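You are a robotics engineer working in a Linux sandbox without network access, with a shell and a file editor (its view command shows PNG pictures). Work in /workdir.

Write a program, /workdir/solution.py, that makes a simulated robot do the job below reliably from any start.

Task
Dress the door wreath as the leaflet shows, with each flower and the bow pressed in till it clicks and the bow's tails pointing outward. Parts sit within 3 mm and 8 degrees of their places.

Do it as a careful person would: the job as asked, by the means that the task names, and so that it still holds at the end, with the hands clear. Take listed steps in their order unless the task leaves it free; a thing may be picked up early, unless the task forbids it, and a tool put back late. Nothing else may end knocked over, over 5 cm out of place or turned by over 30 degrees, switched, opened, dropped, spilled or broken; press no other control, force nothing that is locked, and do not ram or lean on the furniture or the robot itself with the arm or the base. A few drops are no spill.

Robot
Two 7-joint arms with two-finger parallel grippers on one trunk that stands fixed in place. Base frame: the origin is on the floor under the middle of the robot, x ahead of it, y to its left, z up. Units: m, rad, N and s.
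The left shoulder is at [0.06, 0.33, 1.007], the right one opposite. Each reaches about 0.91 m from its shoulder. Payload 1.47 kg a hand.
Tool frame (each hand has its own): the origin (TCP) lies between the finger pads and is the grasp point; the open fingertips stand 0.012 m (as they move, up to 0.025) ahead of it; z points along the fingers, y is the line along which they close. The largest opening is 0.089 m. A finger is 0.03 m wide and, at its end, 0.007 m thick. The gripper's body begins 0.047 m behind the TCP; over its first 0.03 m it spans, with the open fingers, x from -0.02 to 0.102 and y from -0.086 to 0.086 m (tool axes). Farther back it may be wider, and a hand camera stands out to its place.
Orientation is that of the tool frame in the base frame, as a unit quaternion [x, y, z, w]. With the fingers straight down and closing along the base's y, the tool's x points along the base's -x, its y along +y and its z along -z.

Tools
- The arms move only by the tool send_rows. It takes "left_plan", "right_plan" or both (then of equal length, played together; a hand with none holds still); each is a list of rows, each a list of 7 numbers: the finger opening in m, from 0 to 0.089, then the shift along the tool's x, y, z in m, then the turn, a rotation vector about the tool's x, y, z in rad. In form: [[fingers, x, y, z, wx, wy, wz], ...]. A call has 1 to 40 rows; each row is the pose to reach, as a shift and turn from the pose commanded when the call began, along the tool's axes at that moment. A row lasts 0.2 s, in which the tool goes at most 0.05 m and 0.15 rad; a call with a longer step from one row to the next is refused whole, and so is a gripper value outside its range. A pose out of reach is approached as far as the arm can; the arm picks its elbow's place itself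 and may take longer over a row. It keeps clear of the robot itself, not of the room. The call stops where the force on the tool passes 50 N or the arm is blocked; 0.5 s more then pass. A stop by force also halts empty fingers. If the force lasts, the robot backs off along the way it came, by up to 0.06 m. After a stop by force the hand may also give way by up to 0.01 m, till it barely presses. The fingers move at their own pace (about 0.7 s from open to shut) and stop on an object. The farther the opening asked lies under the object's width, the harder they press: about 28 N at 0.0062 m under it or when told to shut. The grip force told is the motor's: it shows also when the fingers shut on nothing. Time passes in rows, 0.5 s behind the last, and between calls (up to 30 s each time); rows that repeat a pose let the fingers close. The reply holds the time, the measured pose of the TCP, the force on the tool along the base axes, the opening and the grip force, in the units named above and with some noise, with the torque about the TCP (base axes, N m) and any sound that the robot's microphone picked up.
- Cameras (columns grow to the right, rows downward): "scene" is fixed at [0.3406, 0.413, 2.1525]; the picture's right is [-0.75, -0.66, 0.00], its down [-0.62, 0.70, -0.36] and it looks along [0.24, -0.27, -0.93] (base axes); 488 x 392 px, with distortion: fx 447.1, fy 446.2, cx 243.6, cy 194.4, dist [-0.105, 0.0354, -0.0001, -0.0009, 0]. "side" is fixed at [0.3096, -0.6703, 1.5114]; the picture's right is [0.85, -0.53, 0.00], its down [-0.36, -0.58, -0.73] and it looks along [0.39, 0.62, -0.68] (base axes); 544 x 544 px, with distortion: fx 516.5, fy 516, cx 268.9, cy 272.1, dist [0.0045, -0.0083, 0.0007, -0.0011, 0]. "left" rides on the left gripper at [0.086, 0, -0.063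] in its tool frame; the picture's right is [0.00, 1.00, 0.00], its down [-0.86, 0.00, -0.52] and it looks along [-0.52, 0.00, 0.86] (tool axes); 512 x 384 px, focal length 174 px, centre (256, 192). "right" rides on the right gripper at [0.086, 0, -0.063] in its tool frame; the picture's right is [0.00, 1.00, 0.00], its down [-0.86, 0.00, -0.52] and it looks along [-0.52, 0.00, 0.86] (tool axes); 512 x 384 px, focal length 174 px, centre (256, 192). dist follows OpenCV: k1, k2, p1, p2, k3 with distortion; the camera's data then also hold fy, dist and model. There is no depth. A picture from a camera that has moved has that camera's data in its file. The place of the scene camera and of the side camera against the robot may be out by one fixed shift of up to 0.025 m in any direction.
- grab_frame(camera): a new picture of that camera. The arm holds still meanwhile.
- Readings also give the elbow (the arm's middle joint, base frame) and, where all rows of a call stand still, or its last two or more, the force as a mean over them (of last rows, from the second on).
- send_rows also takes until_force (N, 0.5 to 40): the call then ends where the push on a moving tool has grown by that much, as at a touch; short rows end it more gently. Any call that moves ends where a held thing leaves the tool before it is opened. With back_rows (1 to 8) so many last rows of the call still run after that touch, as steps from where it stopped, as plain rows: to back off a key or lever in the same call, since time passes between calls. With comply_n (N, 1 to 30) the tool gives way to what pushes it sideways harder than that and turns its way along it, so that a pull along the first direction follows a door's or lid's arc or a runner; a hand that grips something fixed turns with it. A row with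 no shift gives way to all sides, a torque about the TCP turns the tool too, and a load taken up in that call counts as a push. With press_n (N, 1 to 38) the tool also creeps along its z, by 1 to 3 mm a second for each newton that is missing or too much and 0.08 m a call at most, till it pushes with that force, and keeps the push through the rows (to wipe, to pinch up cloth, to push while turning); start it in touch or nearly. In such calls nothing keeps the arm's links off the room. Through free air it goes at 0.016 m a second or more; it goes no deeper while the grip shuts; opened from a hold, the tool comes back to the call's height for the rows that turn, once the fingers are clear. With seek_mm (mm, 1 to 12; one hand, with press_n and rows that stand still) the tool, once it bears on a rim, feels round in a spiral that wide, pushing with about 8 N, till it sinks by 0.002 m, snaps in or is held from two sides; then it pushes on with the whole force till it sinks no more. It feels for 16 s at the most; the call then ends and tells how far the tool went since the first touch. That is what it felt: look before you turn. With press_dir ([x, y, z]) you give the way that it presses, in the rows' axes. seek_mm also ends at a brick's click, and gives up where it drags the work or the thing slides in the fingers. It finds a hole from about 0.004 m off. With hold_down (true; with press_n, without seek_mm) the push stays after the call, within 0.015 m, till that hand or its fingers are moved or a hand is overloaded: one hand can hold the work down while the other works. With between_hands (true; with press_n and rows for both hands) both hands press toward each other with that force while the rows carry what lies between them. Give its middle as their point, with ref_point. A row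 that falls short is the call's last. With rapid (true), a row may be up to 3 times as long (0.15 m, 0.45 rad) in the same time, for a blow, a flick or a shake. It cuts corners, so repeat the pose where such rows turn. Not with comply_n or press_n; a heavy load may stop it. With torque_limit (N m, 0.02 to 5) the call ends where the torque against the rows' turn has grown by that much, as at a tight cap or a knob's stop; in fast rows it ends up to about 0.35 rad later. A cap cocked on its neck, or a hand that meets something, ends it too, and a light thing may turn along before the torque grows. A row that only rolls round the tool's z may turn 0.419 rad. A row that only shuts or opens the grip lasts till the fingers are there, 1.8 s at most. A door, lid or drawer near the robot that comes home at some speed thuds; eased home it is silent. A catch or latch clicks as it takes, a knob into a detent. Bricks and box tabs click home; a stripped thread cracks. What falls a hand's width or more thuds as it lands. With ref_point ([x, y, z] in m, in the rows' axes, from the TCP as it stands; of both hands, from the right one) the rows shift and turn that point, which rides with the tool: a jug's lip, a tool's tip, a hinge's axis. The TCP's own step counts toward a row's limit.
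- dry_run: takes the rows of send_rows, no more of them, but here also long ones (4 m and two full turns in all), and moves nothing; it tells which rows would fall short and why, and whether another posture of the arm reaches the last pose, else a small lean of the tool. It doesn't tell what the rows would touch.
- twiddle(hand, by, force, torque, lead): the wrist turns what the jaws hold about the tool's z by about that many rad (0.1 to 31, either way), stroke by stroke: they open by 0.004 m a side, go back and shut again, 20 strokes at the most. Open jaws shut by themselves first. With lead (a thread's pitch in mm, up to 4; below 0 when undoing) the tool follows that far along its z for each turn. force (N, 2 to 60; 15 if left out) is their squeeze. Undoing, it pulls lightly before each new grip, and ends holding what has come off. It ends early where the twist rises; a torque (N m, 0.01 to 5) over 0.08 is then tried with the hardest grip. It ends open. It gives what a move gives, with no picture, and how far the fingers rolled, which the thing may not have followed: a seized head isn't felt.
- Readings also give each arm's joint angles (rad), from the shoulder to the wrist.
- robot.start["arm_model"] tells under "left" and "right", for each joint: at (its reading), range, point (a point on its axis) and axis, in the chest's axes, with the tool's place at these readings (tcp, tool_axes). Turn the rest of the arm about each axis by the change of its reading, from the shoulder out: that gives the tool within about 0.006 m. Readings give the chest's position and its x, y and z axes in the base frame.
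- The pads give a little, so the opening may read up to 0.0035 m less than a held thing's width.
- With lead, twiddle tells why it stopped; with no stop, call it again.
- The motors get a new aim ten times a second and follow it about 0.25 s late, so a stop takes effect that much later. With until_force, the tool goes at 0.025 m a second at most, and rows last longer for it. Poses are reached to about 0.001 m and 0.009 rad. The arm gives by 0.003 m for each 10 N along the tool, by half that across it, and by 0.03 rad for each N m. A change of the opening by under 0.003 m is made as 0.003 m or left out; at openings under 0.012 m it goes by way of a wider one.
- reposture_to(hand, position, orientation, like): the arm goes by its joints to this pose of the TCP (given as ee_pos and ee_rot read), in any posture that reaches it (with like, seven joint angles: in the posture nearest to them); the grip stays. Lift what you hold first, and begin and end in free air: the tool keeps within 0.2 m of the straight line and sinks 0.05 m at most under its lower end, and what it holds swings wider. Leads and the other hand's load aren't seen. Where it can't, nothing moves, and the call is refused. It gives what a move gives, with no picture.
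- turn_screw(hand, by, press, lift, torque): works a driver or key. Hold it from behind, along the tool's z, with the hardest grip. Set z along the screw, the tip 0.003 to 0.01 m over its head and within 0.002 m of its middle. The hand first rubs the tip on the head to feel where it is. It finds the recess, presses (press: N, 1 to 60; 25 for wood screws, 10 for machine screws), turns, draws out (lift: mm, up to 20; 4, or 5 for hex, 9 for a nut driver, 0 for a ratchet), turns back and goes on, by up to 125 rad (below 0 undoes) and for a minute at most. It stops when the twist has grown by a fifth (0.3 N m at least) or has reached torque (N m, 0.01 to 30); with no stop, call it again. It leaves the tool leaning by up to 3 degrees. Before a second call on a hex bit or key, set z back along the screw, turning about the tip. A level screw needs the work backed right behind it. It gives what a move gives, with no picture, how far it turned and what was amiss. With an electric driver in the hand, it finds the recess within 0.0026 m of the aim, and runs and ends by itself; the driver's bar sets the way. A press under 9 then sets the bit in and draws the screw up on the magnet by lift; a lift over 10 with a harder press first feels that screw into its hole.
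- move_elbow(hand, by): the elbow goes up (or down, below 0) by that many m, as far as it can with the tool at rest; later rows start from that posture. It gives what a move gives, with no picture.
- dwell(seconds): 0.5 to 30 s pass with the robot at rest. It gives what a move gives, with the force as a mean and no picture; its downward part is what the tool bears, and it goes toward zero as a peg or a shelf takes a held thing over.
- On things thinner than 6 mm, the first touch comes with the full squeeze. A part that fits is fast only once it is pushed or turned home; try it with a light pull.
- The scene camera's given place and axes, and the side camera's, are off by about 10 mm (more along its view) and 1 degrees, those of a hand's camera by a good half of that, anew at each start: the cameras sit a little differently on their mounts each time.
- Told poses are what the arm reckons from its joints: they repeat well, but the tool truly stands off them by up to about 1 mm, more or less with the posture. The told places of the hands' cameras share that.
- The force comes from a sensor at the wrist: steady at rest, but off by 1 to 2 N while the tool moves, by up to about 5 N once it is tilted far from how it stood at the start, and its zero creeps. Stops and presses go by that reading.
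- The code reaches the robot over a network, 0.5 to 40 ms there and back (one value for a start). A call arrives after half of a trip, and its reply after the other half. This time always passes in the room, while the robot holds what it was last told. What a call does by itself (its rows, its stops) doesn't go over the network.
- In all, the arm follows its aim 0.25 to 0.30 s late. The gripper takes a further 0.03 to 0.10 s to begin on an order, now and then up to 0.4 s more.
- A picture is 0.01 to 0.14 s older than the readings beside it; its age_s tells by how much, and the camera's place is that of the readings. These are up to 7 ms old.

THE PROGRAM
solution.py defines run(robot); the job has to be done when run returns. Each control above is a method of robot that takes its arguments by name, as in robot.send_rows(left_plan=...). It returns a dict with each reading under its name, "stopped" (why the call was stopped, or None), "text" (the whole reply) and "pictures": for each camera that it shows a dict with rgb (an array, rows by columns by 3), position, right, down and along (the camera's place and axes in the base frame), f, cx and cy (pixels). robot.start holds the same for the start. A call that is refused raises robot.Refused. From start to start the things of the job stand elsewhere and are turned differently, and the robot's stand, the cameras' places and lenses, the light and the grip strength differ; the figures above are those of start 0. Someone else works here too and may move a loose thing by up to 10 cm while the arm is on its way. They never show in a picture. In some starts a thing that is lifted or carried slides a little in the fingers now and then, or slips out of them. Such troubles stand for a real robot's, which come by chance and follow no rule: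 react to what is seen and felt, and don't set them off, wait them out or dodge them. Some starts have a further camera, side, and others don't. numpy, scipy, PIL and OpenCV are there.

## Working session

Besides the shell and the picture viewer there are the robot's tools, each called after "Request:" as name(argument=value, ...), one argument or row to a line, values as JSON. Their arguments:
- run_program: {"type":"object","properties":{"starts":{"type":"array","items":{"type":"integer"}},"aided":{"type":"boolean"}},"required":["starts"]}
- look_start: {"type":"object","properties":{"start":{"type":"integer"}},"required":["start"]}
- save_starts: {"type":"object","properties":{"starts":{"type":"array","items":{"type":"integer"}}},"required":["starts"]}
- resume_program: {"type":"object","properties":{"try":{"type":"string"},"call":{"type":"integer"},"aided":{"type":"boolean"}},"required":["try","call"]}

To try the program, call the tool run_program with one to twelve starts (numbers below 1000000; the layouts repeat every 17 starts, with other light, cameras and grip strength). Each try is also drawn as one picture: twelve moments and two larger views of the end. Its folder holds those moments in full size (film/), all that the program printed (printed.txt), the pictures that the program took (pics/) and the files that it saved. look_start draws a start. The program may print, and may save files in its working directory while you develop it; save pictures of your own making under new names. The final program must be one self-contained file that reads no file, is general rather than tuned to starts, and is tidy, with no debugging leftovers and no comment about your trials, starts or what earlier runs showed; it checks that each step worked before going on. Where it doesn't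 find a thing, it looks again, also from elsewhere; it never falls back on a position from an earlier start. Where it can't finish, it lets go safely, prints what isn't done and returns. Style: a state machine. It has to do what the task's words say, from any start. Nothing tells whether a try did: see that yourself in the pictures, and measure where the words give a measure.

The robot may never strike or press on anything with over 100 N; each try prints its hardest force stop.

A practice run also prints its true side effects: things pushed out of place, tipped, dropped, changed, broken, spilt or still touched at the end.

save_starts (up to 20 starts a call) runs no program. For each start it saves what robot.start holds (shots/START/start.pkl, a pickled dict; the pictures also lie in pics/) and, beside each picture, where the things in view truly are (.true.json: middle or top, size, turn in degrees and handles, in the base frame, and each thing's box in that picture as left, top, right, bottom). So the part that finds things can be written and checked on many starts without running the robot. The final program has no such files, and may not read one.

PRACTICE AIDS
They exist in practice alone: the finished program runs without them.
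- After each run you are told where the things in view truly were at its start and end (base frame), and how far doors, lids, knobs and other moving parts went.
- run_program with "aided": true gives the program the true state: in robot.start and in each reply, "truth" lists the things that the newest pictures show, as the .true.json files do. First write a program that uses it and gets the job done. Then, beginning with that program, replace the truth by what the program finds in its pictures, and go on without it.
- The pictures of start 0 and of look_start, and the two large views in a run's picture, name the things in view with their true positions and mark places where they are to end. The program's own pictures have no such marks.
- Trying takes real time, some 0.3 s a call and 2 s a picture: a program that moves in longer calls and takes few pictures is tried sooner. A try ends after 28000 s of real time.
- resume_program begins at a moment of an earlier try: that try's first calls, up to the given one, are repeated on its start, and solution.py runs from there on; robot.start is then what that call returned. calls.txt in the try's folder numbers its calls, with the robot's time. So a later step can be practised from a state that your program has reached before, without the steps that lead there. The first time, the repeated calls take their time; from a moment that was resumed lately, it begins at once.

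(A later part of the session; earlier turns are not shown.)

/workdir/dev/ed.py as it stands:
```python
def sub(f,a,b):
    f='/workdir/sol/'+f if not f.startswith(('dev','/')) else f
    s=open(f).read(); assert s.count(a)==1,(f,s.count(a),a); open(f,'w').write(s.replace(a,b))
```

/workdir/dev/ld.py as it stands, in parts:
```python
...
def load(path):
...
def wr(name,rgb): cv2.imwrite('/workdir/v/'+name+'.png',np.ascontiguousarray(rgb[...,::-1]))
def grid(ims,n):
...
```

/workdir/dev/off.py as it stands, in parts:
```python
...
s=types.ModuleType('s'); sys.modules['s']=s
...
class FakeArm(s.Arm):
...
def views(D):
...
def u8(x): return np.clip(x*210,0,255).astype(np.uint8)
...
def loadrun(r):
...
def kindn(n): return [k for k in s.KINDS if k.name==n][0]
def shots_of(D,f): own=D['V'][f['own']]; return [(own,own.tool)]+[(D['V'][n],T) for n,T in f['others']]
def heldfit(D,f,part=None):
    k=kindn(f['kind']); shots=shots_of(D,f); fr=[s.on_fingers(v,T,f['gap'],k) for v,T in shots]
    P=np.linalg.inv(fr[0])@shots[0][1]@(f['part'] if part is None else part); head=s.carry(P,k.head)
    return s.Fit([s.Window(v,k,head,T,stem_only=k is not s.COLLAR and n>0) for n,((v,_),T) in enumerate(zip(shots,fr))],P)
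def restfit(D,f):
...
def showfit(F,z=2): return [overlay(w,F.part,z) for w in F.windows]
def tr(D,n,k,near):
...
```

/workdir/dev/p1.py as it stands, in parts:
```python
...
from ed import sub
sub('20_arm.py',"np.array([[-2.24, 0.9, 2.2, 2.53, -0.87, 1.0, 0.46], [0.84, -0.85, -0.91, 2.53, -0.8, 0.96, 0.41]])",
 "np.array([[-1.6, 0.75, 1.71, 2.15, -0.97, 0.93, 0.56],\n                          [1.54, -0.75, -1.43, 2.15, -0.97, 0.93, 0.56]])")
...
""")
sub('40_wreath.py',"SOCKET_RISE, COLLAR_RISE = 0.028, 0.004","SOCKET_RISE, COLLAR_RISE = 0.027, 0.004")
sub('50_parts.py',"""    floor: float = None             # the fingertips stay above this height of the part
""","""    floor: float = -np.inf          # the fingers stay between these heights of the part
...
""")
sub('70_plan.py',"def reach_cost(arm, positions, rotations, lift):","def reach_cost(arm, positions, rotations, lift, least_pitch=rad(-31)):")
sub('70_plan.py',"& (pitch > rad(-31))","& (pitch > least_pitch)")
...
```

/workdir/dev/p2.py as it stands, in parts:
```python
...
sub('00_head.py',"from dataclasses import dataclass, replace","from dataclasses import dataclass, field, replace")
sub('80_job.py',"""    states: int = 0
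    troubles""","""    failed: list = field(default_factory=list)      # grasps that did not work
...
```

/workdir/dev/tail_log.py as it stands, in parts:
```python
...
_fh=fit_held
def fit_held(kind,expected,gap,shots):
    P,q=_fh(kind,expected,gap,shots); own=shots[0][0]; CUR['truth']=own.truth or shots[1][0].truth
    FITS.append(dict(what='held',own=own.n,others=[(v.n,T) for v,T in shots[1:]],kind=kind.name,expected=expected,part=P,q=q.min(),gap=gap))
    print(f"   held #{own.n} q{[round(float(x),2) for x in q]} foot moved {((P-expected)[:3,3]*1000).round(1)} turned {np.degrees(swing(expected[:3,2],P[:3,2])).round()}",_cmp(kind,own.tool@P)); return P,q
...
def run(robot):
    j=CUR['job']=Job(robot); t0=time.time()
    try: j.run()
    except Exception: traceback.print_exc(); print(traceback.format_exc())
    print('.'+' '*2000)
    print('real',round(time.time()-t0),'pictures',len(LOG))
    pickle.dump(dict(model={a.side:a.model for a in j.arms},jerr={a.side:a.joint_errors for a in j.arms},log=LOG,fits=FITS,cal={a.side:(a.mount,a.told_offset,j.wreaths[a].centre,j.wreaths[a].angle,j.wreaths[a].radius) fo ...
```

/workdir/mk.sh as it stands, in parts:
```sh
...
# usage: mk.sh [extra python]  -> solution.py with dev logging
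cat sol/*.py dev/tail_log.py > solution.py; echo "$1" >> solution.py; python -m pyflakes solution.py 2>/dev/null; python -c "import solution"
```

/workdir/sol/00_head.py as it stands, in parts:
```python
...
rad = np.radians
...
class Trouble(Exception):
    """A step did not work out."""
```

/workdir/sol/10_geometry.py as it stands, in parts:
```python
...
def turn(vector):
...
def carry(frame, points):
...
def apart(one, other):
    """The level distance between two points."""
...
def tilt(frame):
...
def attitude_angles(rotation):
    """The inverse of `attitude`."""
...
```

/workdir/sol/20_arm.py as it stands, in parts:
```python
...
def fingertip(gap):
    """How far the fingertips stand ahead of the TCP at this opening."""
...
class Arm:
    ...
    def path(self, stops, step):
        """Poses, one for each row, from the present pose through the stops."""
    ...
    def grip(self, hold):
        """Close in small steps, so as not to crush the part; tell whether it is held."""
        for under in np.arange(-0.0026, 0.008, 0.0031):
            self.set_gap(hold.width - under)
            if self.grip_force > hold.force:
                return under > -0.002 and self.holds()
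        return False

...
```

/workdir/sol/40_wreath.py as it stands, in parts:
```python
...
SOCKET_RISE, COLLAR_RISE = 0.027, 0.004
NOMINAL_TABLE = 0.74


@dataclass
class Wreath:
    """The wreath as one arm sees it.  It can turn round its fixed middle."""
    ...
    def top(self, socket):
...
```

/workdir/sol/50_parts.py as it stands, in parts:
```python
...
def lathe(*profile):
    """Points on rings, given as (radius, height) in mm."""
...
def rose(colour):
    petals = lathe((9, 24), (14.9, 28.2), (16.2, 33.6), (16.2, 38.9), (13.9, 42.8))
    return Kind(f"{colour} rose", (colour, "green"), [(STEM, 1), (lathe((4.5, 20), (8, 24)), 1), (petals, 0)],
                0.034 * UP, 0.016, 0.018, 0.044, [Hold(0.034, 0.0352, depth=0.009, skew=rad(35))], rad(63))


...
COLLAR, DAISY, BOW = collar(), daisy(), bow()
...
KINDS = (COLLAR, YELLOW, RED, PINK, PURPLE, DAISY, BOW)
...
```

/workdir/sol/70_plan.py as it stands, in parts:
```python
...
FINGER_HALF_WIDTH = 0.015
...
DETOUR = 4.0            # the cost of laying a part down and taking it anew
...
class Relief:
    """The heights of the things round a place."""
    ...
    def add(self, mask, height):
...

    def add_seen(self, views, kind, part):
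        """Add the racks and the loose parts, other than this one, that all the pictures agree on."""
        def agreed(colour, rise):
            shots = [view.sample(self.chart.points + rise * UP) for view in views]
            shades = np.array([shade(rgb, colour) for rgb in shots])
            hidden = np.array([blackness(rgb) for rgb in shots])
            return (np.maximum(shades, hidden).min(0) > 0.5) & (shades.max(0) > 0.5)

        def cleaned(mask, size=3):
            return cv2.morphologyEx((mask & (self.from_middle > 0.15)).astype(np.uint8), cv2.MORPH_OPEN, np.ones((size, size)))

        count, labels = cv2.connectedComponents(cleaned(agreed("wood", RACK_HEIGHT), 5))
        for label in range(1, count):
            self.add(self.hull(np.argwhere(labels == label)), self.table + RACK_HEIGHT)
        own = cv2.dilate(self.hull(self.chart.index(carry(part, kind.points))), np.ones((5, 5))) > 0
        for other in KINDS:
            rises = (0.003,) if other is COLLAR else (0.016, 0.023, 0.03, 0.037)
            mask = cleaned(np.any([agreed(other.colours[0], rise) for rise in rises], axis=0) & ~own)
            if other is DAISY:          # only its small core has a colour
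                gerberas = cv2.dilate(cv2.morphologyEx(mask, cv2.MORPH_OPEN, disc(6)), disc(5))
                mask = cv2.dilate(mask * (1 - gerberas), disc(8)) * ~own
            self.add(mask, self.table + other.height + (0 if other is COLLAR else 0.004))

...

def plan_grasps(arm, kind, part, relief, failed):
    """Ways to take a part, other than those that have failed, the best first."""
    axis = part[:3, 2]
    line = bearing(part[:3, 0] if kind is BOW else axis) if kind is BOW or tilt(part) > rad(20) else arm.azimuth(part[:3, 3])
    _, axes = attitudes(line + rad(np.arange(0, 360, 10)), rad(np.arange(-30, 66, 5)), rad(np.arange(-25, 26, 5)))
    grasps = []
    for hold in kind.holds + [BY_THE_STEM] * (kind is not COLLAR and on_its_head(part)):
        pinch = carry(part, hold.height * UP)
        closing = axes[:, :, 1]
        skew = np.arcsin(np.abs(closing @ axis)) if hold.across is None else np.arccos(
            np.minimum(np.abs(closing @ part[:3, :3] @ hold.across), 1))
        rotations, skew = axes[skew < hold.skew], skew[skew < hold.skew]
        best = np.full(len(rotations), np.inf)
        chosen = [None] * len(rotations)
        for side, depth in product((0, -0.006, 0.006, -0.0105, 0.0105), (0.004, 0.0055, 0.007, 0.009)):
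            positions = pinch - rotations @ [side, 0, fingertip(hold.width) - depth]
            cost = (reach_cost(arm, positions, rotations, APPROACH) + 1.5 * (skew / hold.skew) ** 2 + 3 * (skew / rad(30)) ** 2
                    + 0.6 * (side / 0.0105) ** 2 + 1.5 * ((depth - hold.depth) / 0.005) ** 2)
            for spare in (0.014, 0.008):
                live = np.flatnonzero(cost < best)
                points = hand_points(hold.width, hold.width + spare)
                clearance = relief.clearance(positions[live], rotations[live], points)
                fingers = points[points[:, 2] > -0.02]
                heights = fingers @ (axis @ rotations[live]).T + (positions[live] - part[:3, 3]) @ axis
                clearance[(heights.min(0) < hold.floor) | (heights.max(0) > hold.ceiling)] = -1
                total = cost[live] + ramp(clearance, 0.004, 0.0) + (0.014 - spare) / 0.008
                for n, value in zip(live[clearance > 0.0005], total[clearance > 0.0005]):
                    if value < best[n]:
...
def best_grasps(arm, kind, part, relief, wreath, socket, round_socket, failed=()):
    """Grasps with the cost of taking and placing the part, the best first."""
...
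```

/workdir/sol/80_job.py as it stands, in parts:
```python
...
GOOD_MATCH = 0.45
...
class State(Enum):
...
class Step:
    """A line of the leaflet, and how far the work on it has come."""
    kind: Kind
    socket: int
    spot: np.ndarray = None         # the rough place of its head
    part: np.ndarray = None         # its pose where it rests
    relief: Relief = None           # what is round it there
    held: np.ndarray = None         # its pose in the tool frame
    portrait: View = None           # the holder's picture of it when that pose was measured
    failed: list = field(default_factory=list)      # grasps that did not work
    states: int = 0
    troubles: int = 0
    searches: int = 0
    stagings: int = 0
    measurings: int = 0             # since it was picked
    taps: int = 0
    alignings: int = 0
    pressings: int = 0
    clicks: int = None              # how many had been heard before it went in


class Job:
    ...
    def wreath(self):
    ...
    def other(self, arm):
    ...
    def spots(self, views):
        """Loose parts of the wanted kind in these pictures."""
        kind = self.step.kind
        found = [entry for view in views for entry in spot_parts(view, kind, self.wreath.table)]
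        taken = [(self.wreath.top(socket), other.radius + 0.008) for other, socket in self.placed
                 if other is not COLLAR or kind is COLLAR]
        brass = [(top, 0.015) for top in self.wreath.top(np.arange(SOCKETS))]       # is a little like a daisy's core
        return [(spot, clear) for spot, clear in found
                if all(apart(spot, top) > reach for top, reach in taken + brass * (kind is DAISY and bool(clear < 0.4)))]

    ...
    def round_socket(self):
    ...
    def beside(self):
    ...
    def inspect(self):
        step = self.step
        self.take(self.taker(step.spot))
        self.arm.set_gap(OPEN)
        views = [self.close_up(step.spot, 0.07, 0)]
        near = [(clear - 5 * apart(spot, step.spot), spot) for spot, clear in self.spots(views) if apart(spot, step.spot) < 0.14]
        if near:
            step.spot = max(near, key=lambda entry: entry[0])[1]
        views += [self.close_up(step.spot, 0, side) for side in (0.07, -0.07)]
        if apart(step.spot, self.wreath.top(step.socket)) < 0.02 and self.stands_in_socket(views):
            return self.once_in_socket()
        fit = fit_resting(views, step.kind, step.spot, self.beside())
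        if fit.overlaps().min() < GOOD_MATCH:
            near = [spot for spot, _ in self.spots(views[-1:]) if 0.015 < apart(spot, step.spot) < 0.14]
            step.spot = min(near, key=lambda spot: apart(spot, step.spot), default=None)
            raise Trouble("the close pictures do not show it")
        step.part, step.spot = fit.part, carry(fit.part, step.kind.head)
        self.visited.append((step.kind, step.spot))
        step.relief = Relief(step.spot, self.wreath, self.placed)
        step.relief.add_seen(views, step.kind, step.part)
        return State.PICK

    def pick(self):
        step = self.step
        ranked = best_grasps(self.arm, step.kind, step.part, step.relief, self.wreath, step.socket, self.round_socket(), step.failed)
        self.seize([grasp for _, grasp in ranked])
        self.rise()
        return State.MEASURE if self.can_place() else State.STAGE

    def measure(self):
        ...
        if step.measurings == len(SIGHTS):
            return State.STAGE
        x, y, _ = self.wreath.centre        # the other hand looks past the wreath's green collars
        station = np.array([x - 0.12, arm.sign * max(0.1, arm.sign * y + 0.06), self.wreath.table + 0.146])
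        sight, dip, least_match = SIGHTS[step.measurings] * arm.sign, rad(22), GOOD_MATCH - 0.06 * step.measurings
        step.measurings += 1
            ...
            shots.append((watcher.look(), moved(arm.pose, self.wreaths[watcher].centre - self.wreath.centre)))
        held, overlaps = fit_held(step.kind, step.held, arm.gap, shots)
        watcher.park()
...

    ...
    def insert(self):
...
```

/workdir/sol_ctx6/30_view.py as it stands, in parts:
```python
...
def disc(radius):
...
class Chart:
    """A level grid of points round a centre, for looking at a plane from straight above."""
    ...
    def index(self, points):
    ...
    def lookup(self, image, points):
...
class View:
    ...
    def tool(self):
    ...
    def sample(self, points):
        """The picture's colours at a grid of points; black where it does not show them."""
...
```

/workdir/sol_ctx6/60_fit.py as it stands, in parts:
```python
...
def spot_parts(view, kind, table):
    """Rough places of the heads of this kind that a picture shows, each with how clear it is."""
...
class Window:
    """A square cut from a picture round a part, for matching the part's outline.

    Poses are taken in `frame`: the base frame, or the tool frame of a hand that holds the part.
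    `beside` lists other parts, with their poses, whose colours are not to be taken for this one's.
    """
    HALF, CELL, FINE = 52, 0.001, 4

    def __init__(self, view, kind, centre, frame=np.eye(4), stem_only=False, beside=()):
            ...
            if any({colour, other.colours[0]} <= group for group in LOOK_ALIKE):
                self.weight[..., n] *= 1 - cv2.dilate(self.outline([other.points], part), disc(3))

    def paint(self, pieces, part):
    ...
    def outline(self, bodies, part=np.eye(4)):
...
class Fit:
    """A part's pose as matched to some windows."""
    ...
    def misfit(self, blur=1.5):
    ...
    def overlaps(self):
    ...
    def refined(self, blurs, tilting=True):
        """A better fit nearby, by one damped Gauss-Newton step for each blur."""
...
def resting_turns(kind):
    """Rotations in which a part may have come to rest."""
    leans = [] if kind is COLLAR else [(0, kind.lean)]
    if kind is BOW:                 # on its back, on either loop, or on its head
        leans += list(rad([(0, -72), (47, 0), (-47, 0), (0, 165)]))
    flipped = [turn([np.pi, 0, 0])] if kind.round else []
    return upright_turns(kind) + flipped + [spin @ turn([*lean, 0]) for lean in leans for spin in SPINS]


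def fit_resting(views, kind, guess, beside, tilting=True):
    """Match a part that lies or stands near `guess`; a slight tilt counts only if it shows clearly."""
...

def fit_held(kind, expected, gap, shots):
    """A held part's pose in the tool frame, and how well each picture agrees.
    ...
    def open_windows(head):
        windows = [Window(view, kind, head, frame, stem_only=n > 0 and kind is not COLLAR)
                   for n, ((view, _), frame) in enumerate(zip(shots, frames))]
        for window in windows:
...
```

```bash
cd /workdir && cat > dev/v33.py <<'E'
from off import *
import pickle
# collect post-drop rest fits into a small cache for offline work
C=[]
for r in sys.argv[1:]:
  for d in sorted(glob.glob(f'/workdir/runs/{r}*')):
    D=loadrun(d.split('/')[-1])
    for f in D['fits']:
        if f['what']=='rest' and f['state']=='inspect':
            k=kindn(f['kind']); c=s.carry(f['part'],[0.013*(k is s.BOW),0,k.height/2]); t=tr(D,f['views'][-1],k,c)
            if f['q']<0.75 or np.degrees(s.tilt(f['part']))>70 or (t and t['tilt']>70) or abs(f['part'][1,3])<0.3:
                if f['q']>0.2: C.append(dict(run=d.split('/')[-1],f=f,t=t,V=[dict(rgb=(np.clip(D['V'][n].rgb,0,2)*127).astype(np.uint8),cam=D['V'][n].camera,focal=D['V'][n].focal,middle=D['V'][n].middle) for n in f['views']],w=vars(D['w'][D['log'][f['views'][0]]['side']]),side=D['log'][f['views'][0]]['side'],socket=D['log'][f['views'][0]]['socket']))
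pickle.dump(C,open('/workdir/dev/cases.pkl','wb')); print(len(C))
E
python dev/v33.py 026; cat >> dev/off.py <<'E'
class CV(s.View):
    def __init__(v,d): v.rgb=d['rgb'].astype(np.float32)/127; v._c=d['cam']; v.focal=d['focal']; v.middle=d['middle']
    camera=property(lambda v:v._c)
def cases(path='/workdir/dev/cases.pkl'):
    C=pickle.load(open(path,'rb'))
    for c in C:
        c['k']=kindn(c['f']['kind']); c['id']=c['run'].split('start')[1]+'#'+str(c['f']['views'][0]); c['beside']=[(kindn(a),p) for a,p in c['f']['beside']]
    return C
def cviews(c): return [CV(d) for d in c['V']]
def cfit(c,part=None):
    part=c['f']['part'] if part is None else part
    return s.Fit([s.Window(v,c['k'],s.carry(part,c['k'].head),beside=c['beside']) for v in cviews(c)],part)
def label(im,t):
    im=np.ascontiguousarray(im); cv2.putText(im,t,(2,12),0,0.42,(255,0,0),1); return im
E
cat > dev/v34.py <<'E'
from off import *
C=cases(); ims=[]; seen=set()
for c in C:
    f,t=c['f'],c['t']; tl=np.degrees(s.tilt(f['part']))
    if f['q']<0.7 or (t and abs(t['tilt']-tl)>15):
        key=(c['run'],f['kind'],tuple((f['part'][:2,3]/0.03).round()))
        if key in seen or (f['kind']=='daisy' and t is None): continue
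        seen.add(key); print(c['id'],f['kind'],round(f['q'],2),round(tl),t and t['tilt'])
        o=showfit(cfit(c)); ims+=[label(o[0],f"{c['id']} q{f['q']:.2f} t{tl:.0f}/{t and t['tilt']}"),o[1]]
wr('a',grid(ims[:48],8)); print(len(ims))
E
python dev/v34.py
```

```text
254
34#146 pink rose 0.88 27 4
34#197 purple rose 0.52 179 180
34#253 daisy 0.44 176 90
34#351 bow 0.58 69 69
35#194 purple rose 0.66 135 None
36#168 pink rose 0.56 177 180
36#485 bow 0.5 92 93
36#489 bow 0.69 44 47
37#217 daisy 0.66 38 52
37#221 daisy 0.62 48 53
38#78 collar 0.8 0 180
38#204 pink rose 0.55 178 180
38#245 pink rose 0.5 174 180
38#269 purple rose 0.52 178 180
38#295 daisy 0.3 171 90
39#135 red gerbera 0.41 0 48
39#182 pink rose 0.54 175 180
39#374 bow 0.54 69 69
36
```

View /workdir/v/a.png

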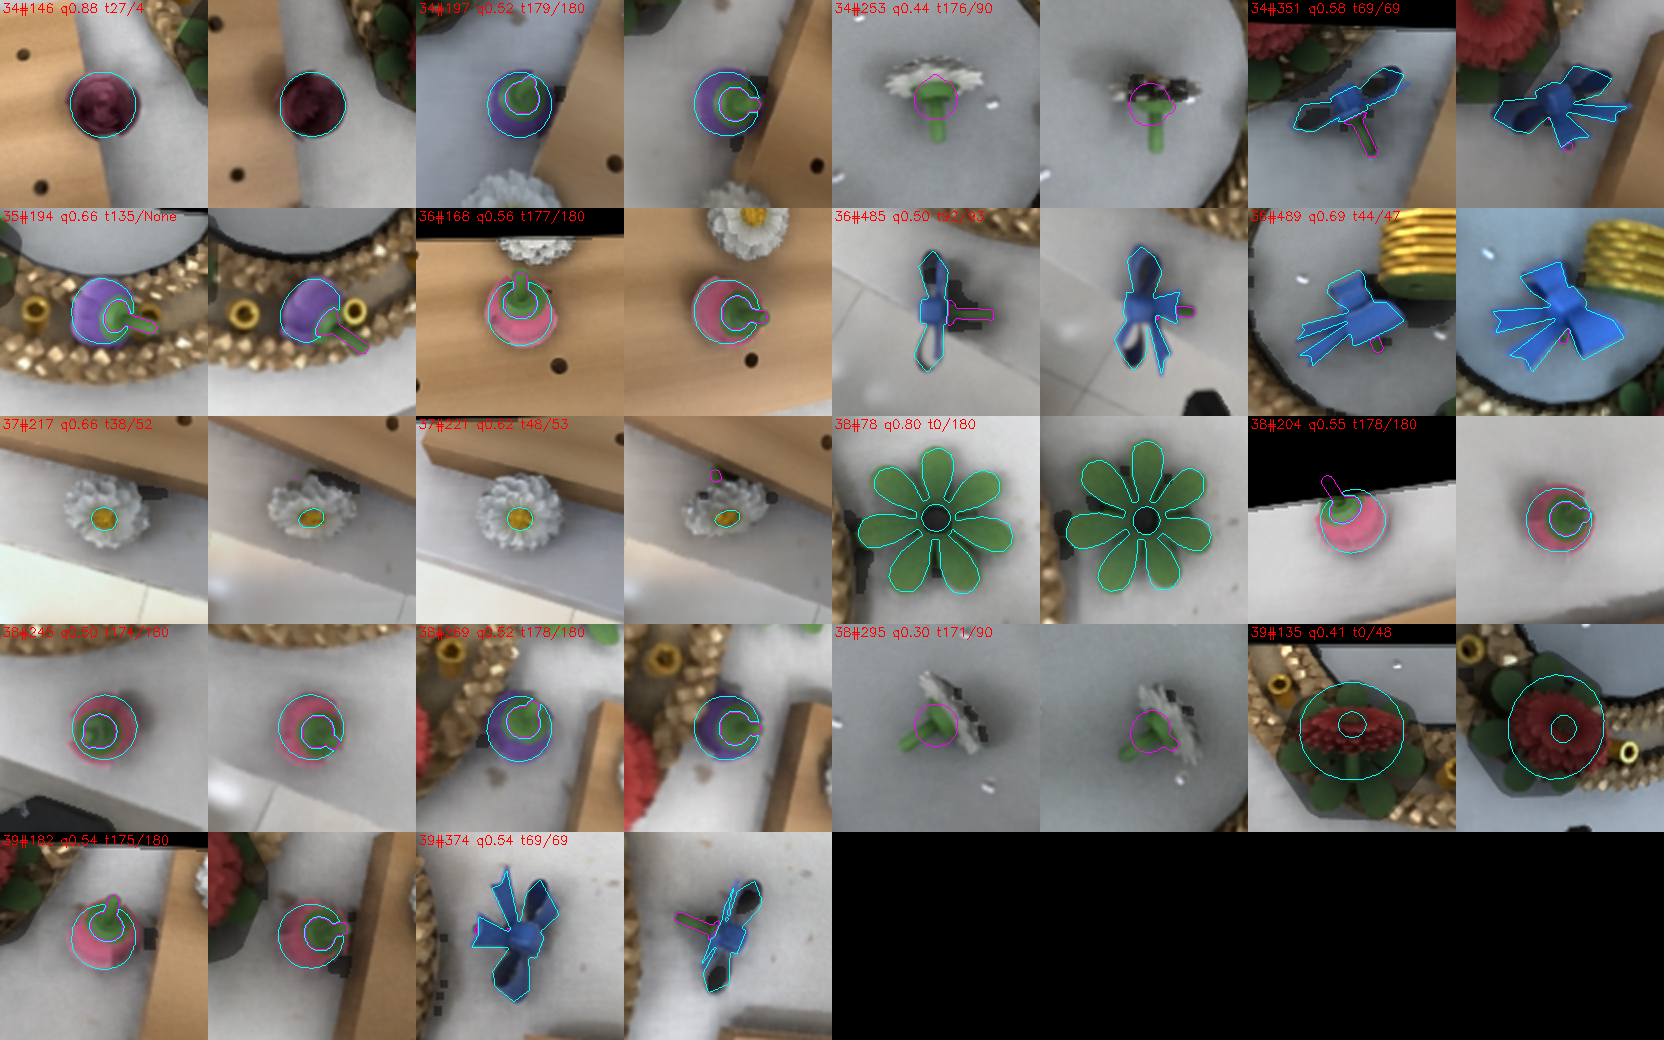

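```bash
cd /workdir && cat > dev/v35.py <<'E'
from off import *
C=cases(); ims=[]; seen=set()
for c in C:
    f,t=c['f'],c['t']; k=c['k']; W=s.Wreath(**c['w']); part=f['part']
    key=(c['run'],f['kind'],tuple((part[:2,3]/0.03).round()))
    if key in seen or f['q']<0.45 or abs(part[1,3])>0.8: continue
    seen.add(key)
    placed=[]
    for kk,p in c['beside']:
        placed.append((kk,int(np.argmin(np.linalg.norm(W.top(np.arange(13))[:,:2]-p[:2,3],axis=1)))))
    c['placed']=placed
    if abs(part[1,3]-W.centre[1])>0.25 or s.tilt(part)<0.1 and t: continue
    V=cviews(c); rel=s.Relief(s.carry(part,k.head),W,placed); rel.add_seen(V,k,part)
    G=s.plan_grasps(FakeArm(c['side']),k,part,rel,[])
    if not G or G[0].cost>3.5:
        print(c['id'],k.name,round(f['q'],2),len(G),G and round(G[0].cost,1))
        ch=s.Chart([*part[:2,3],0.76],0.08,0.0005); im=u8(V[1].sample(ch.points))[::-1,::-1]
        h=rel.chart.lookup(rel.heights,ch.points); hm=cv2.applyColorMap(np.uint8((h-0.735)*4000),cv2.COLORMAP_JET)[::-1,::-1,::-1].copy()
        for pts,_ in k.pieces:
            p=ch.index(s.carry(part,pts)); p=(320-p[:,::-1]).astype(np.int32); cv2.polylines(hm,[cv2.convexHull(p)],True,(255,255,255),1)
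        ims+=[label(im,f"{c['id']} {len(G)}"),hm]
wr('a',grid(ims,4))
E
python dev/v35.py
```

```text
36#183 purple rose 0.85 362 3.6
36#187 purple rose 0.89 0 []
36#296 daisy 0.51 0 []
36#338 daisy 0.86 0 []
37#350 bow 0.81 0 []
```

View /workdir/v/a.png

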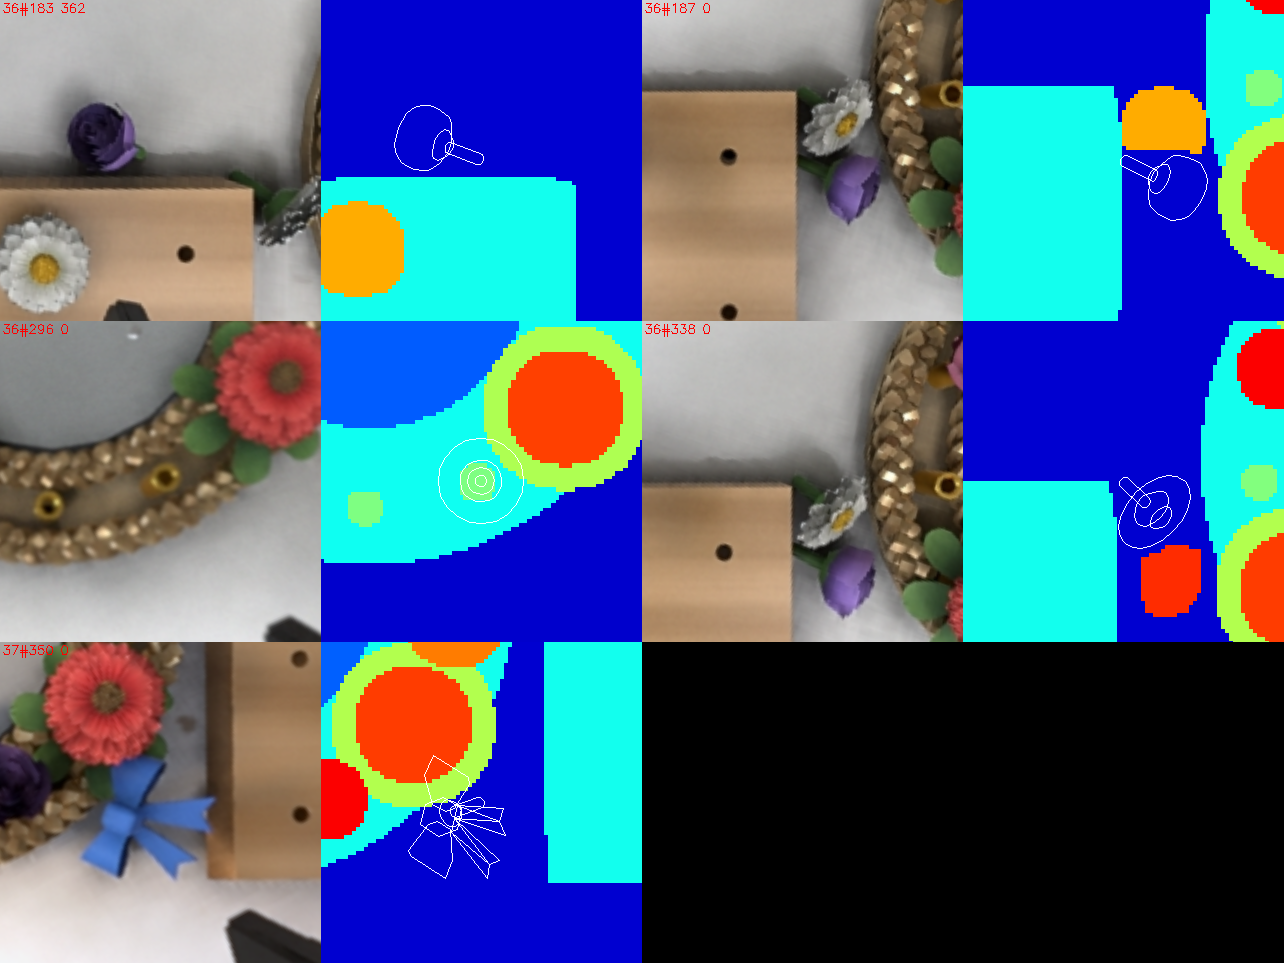

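```bash
cd /workdir && awk '{ if ($0 ~ /26[5-8][0-9]\.[0-9]* s|26[5-8][0-9] s/) print substr($0,1,220) }' runs/026_start36/calls.txt | head -30; head -3 runs/026_start36/calls.txt | cut -c1-300; grep -n -B8 -A3 "fell short" runs/026_start38/printed.txt | cut -c1-160; grep -c "fell short" runs/02[2-5]*/printed.txt | grep -v ":0"
```

```text
2206 2652.2 s send_rows
2207 2653.6 s send_rows
2208 2654.9 s send_rows
2209 2656.5 s send_rows
2210 2660.6 s dry_run
2211 2665.2 s send_rows
2212 2666.2 s send_rows
2213 2667.4 s send_rows
2214 2668.5 s send_rows
2215 2670.1 s send_rows
2216 2674.2 s dry_run
2217 2676.0 s send_rows
2218 2677.2 s send_rows
2219 2678.3 s send_rows
2220 2679.9 s send_rows
2221 2683.5 s dry_run
2222 2685.2 s send_rows
2223 2686.4 s send_rows
2224 2687.6 s send_rows
2225 2689.1 s send_rows
1 0.0 s dry_run
2 4.6 s send_rows
3 7.2 s send_rows
232-  [1094] pick l
233-   feel 2.0 False [ 78 -10   0] left [ 0.   0.  -0.8] dF [-0.4  0.2 -0.3] 
234-   grip True w0.0515 asked 0.0479 gap 0.0504 f 7.7
235-  [1112] measure l
236-   held #167 q[0.91, 0.77, 0.76] foot moved [-1.   0.9 -0.3] turned [-1. -2. -0.] at [0.559 0.096 0.875] tilt 24 | err [ 0.8 -0.2  1.6] true tilt 26
237-  [1127] insert l
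238-   socket [0.7693 0.0307 0.7705] moved [-1.   0.5  0. ] [ 0.6798 -0.0497  0.7665] 0.007
239-   like 0.44
240:yellow gerbera, insert: the left arm fell short
241-  [1136] recover l
242-  [1138] measure l
243-   held #172 q[0.9, 0.57, 0.68] foot moved [ 0.  -0.8  5.6] turned [2. 6. 1.] at [0.56  0.095 0.87 ] tilt 16 | err [ 0.5 -0.6  1.3] true tilt 18
```

```bash
cd /workdir && cat > dev/v36.py <<'E'
from off import *
C=[c for c in cases() if 'rose' in c['k'].name and c['f']['q']>0.45]
print(len(C))
for prof in ([(4.5,20),(8,24)],[(6,20),(10.5,25)],[(6,20),(10,23.5),(11,25.5)],[(6,20),(9.5,24)],[(5.5,20),(11.5,26)]):
    out={}
    for c in C:
        k=c['k']; k.pieces[1]=(s.lathe(*prof),1)
        F=cfit(c).refined((1.5,0.8,0.8)); tl=np.degrees(s.tilt(F.part)); t=c['t']
        g='up' if tl<30 else 'side' if tl<120 else 'down'
        e=np.r_[(s.carry(F.part,[0,0,0.022])-t['centre'])*1000,tl-t['tilt']] if t else np.full(4,np.nan)
        out.setdefault(g,[]).append(np.r_[F.overlaps().min(),F.misfit(0.8),np.linalg.norm(e[:3]),abs(e[3])])
    print(prof,{g:(len(v),np.nanmean(v,0).round(2).tolist()) for g,v in out.items()})
E
python dev/v36.py
```

```text
48
[(4.5, 20), (8, 24)] {'up': (3, [0.86, 115.45, 7.45, 23.34]), 'side': (38, [0.86, 110.29, 2.04, 2.49]), 'down': (7, [0.56, 782.88, 2.19, 3.05])}
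[(6, 20), (10.5, 25)] {'up': (3, [0.86, 115.45, 7.45, 23.34]), 'side': (38, [0.86, 107.6, 2.06, 3.22]), 'down': (7, [0.73, 335.7, 1.23, 3.31])}
[(6, 20), (10, 23.5), (11, 25.5)] {'up': (3, [0.86, 115.45, 7.45, 23.34]), 'side': (38, [0.86, 112.0, 2.03, 3.42]), 'down': (7, [0.73, 323.73, 1.59, 4.14])}
[(6, 20), (9.5, 24)] {'up': (3, [0.86, 115.45, 7.45, 23.34]), 'side': (38, [0.86, 109.09, 2.07, 2.85]), 'down': (7, [0.68, 457.85, 0.95, 3.32])}
[(5.5, 20), (11.5, 26)] {'up': (3, [0.86, 115.45, 7.45, 23.34]), 'side': (38, [0.86, 111.15, 2.09, 3.47]), 'down': (7, [0.71, 355.81, 1.85, 4.75])}
```

```bash
cd /workdir && cat > dev/v37.py <<'E'
from off import *
out={}
for r in ('026_start34','026_start35','026_start37','026_start39','025_start41','025_start45'):
    D=loadrun(r)
    for f in D['fits']:
        if f['what']=='held' and 'rose' in f['kind']:
            k=kindn(f['kind']); own=D['V'][f['own']]
            for prof in ([(4.5,20),(8,24)],[(6,20),(10.5,25)],[(6,20),(9.5,24)]):
                k.pieces[1]=(s.lathe(*prof),1)
                P,q=s.fit_held(k,f['expected'],f['gap'],shots_of(D,f)); W=own.tool@P; c=s.carry(W,[0,0,0.022]); t=tr(D,f['own'],k,c)
                e=np.r_[(c-t['centre'])*1000,np.degrees(s.tilt(W))-t['tilt']] if t else np.full(4,np.nan)
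                out.setdefault(str(prof),[]).append(np.r_[q,e,P[:3,3]*1000])
ref=None
for k,v in out.items():
    v=np.array(v); ref=v if ref is None else ref
    print(k,len(v),np.nanmean(v[:,:7],0).round(2),np.nanstd(v[:,3:7],0).round(2),np.abs(v[:,7:]-ref[:,7:]).mean(0).round(2))
E
python dev/v37.py
```

```text
[(4.5, 20), (8, 24)] 28 [ 0.84  0.74  0.79 -0.18 -0.12 -0.19 -0.98] [0.87 0.56 0.51 1.44] [0. 0. 0.]
[(6, 20), (10.5, 25)] 28 [ 0.84  0.68  0.74 -0.18 -0.09 -0.37 -1.68] [0.89 0.55 0.46 1.42] [0.17 0.06 0.4 ]
[(6, 20), (9.5, 24)] 28 [ 0.84  0.72  0.78 -0.15 -0.12 -0.14 -1.08] [0.88 0.54 0.51 1.13] [0.15 0.07 0.11]
```

```bash
cd /workdir && cat > dev/p3.py <<'E'
import sys; sys.path.insert(0,'dev')
from ed import sub
sub('50_parts.py',"(lathe((4.5, 20), (8, 24)), 1)","(lathe((6, 20), (9.5, 24)), 1)")
sub('20_arm.py',"np.arange(-0.0026, 0.008, 0.0031)","np.arange(-0.0026, 0.011, 0.0031)")
sub('60_fit.py',"""    leans = [] if kind is COLLAR else [(0, kind.lean)]
    if kind is BOW:                 # on its back, on either loop, or on its head
        leans += list(rad([(0, -72), (47, 0), (-47, 0), (0, 165)]))
    flipped = [turn([np.pi, 0, 0])] if kind.round else []
""","""    leans = [] if kind is COLLAR else [(0, kind.lean)]
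    if kind.round:                  # on its rim
        leans.append((0, rad(90)))
    if kind is BOW:                 # on its back, on either loop, or on its head
        leans += list(rad([(0, -75), (47, 0), (-47, 0), (0, 170)]))
    flipped = [turn([np.pi, 0, 0])] if kind.round else []
""")
sub('60_fit.py',"def fit_held(kind, expected, gap, shots):","def fit_held(kind, expected, gap, shots, beside):")
sub('60_fit.py',"""        windows = [Window(view, kind, head, frame, stem_only=n > 0 and kind is not COLLAR)
""","""        windows = [Window(view, kind, head, frame, n > 0 and kind is not COLLAR, beside)
""")
sub('60_fit.py',"""    `beside` lists other parts, with their poses, whose colours are not to be taken for this one's.
""","""    `beside` lists other parts, with their poses in the base frame, that are not to be taken for this one.
""")
sub('60_fit.py',"""                self.weight[..., n] *= 1 - cv2.dilate(self.outline([other.points], part), disc(3))
""","""                covered = self.outline([other.points], np.linalg.inv(frame) @ part)
                self.weight[..., n] *= 1 - cv2.dilate(covered, disc(3))
""")
# relief
sub('70_plan.py','''    def add_seen(self, views, kind, part):
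        """Add the racks and the loose parts, other than this one, that all the pictures agree on."""''',
'''    def add_seen(self, views, kind, part, others):
        """Add the racks, and the loose parts of the kinds `others`, that all the pictures agree on."""''')
sub('70_plan.py',"for other in KINDS:","for other in others:")
sub('70_plan.py',"""        for side, depth in product((0, -0.006, 0.006, -0.0105, 0.0105), (0.004, 0.0055, 0.007, 0.009)):
""","""        for depth, side in product((0.004, 0.0055, 0.007, 0.009, 0.0005, -0.003, -0.006), (0, -0.006, 0.006, -0.0105, 0.0105)):
""")
sub('70_plan.py',"""            for spare in (0.014, 0.008):
""","""            if depth < 0.004:           # a last resort, for a round head that lies in a narrow place
                live = np.flatnonzero((cost < best) & (best > DETOUR))
                widths = np.zeros(len(cost))
                widths[live] = pinched_width(carry(part, kind.points), positions[live], rotations[live], fingertip(hold.width))
                cost = np.where((widths > 0.83 * hold.width) & kind.round, cost + DETOUR, np.inf)
            for spare in (0.014, 0.008):
""")
sub('70_plan.py',"""def plan_grasps(""",'''def pinched_width(points, positions, rotations, tip):
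    """For each tool pose, how wide these points are where the finger pads meet them."""
    x, y, z = np.moveaxis((points - positions[:, None]) @ rotations, -1, 0)
    y = y * (np.abs(x) < FINGER_HALF_WIDTH - 0.002) * (z < tip - 0.002)
    return 2 * np.minimum(y.max(1), -y.min(1))


def plan_grasps(''')
sub('80_job.py',"    relief: Relief = None           # what is round it there\n","    views: list = None              # the pictures that show it there\n")
sub('80_job.py',"""    stagings: int = 0
""","""    doubts: int = 0                 # close looks in a row that did not show it
    stagings: int = 0
""")
sub('80_job.py',"""        found = [entry for view in views for entry in spot_parts(view, kind, self.wreath.table)]
""","""        found = [(spot, clear) for view in views for spot, clear in spot_parts(view, kind, self.wreath.table)
                 if abs(spot[1] - self.wreath.centre[1]) < TABLE_HALF_LENGTH]
""")
sub('40_wreath.py',"NOMINAL_TABLE = 0.74\n","NOMINAL_TABLE = 0.74\nTABLE_HALF_LENGTH = 0.66            # the wreath lies in the middle\n")
sub('80_job.py',"""        if fit.overlaps().min() < GOOD_MATCH:
            near = [spot for spot, _ in self.spots(views[-1:]) if 0.015 < apart(spot, step.spot) < 0.14]
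            step.spot = min(near, key=lambda spot: apart(spot, step.spot), default=None)
            raise Trouble("the close pictures do not show it")
        step.part, step.spot = fit.part, carry(fit.part, step.kind.head)
        self.visited.append((step.kind, step.spot))
        step.relief = Relief(step.spot, self.wreath, self.placed)
        step.relief.add_seen(views, step.kind, step.part)
        return State.PICK
""","""        lowest = carry(fit.part, step.kind.points)[:, 2].min() - self.wreath.table
        if fit.overlaps().min() < GOOD_MATCH + 0.07 * (step.kind is DAISY) or not -0.005 < lowest < 0.06:
            step.doubts += 1
            near = [spot for spot, _ in self.spots(views[-1:]) if 0.015 < apart(spot, step.spot) < 0.14]
            step.spot = min(near, key=lambda spot: apart(spot, step.spot)) if near and step.doubts % 3 else None
            raise Trouble("the close pictures do not show it")
        step.part, step.spot, step.views, step.doubts = fit.part, carry(fit.part, step.kind.head), views, 0
        self.visited.append((step.kind, step.spot))
        return State.PICK
""")
sub('80_job.py',"""        ranked = best_grasps(self.arm, step.kind, step.part, step.relief, self.wreath, step.socket, self.round_socket(), step.failed)
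""","""        for others in (KINDS, ()):          # if need be, the fingers edge a loose neighbour aside
            relief = Relief(step.spot, self.wreath, self.placed)
            relief.add_seen(step.views, step.kind, step.part, others)
            ranked = best_grasps(self.arm, step.kind, step.part, relief, self.wreath, step.socket, self.round_socket(), step.failed)
            if ranked:
                break
""")
sub('80_job.py',"""        x, y, _ = self.wreath.centre        # the other hand looks past the wreath's green collars
        station = np.array([x - 0.12, arm.sign * max(0.1, arm.sign * y + 0.06), self.wreath.table + 0.146])
""","""        x, y, _ = self.wreath.centre        # a collar is held clear of the others, a flower well over the table
        short, aside = (0.12, 0.06) if step.kind is COLLAR else (0.04, 0.02)
        station = np.array([x - short, arm.sign * (aside + max(0.03, arm.sign * y)), self.wreath.table + 0.146])
""")
sub('80_job.py',"fit_held(step.kind, step.held, arm.gap, shots)","fit_held(step.kind, step.held, arm.gap, shots, self.beside())")
sub('dev/tail_log.py',"""def fit_held(kind,expected,gap,shots):
    P,q=_fh(kind,expected,gap,shots)""","""def fit_held(kind,expected,gap,shots,beside):
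    P,q=_fh(kind,expected,gap,shots,beside)""")
sub('dev/tail_log.py',"q=q.min(),gap=gap))","q=q.min(),gap=gap,beside=[(k.name,p) for k,p in beside]))")
sub('dev/off.py',"stem_only=k is not s.COLLAR and n>0)","stem_only=k is not s.COLLAR and n>0,beside=[(kindn(a),p) for a,p in f.get('beside',[])])")
E
python dev/p3.py; cat > dev/v38.py <<'E'
from off import *
import time
for c in cases():
    if c['id'] in ('36#187','36#338','37#350','36#489','34#253','38#295','39#135','36#183','37#217'):
        f=c['f']; k=c['k']; W=s.Wreath(**c['w']); V=cviews(c); t0=time.time()
        F=s.fit_resting(V,k,f['guess'],c['beside']); part=F.part
        placed=[(kk,int(np.argmin(np.linalg.norm(W.top(np.arange(13))[:,:2]-p[:2,3],axis=1)))) for kk,p in c['beside']]
        o=f"{c['id']} {k.name} q{F.overlaps().min():.2f} t{np.degrees(s.tilt(part)):.0f}/{c['t'] and c['t']['tilt']} low {1000*(s.carry(part,k.points)[:,2].min()-W.table):.1f} {time.time()-t0:.1f}s"
        for others in (s.KINDS,()):
            rel=s.Relief(s.carry(part,k.head),W,placed); rel.add_seen(V,k,part,others); t0=time.time()
            G=s.plan_grasps(FakeArm(c['side']),k,part,rel,[])
            o+=f" | {len(G)}"+(f" c{G[0].cost:.1f} {np.degrees(s.attitude_angles(G[0].tool[:3,:3])).round()}" if G else '')+f" {time.time()-t0:.1f}s"
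        print(o)
E
python dev/v38.py
```

```text
34#253 daisy q0.74 t92/90 low 8.4 0.5s | 373 c0.0 [-22.   0.   0.] 0.1s | 373 c0.0 [-22.   0.   0.] 0.1s
36#183 purple rose q0.85 t61/None low -0.7 0.8s | 875 c3.6 [59. 45. 20.] 2.4s | 888 c3.6 [59. 45. 20.] 1.4s
36#187 purple rose q0.89 t61/None low -0.1 0.5s | 0 2.3s | 1536 c1.3 [-97.  -0.  10.] 1.8s
36#338 daisy q0.85 t53/53 low 0.8 0.5s | 36 c10.5 [56. 10.  5.] 0.5s | 134 c3.2 [-104.    0.   20.] 0.5s
36#489 bow q0.69 t44/47 low 9.7 0.8s | 19 c0.7 [51. 10.  5.] 0.1s | 19 c0.7 [51. 10.  5.] 0.1s
37#217 daisy q0.66 t39/52 low -4.2 0.4s | 1110 c0.1 [4. 5. 5.] 0.3s | 1110 c0.1 [4. 5. 5.] 0.3s
37#350 bow q0.81 t45/46 low -1.0 0.8s | 0 0.1s | 0 0.1s
38#295 daisy q0.79 t93/90 low 7.9 0.4s | 626 c0.1 [-30.   0.   0.] 0.1s | 626 c0.1 [-30.   0.   0.] 0.1s
39#135 red gerbera q0.90 t47/48 low 26.1 0.4s | 682 c0.0 [-25.   0.   0.] 0.2s | 682 c0.0 [-25.   0.   0.] 0.2s
39#135 red gerbera q0.90 t47/48 low 26.1 0.4s | 670 c0.0 [-25.   0.   0.] 0.2s | 670 c0.0 [-25.   0.   0.] 0.2s
```

```bash
cd /workdir && python - <<'E'
import sys; sys.path.insert(0,'dev')
from ed import sub
sub('80_job.py',"not -0.005 < lowest < 0.06","not -0.008 < lowest < 0.06")
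sub('dev/tail_log.py',"    print('.'+' '*2000)\n","    print('.'+' '*1000)\n")
E
./mk.sh "$(cat dev/tail_drop.py)
VERBOSE=False; MOST_STATES=45"
```

```text
(no output)
```

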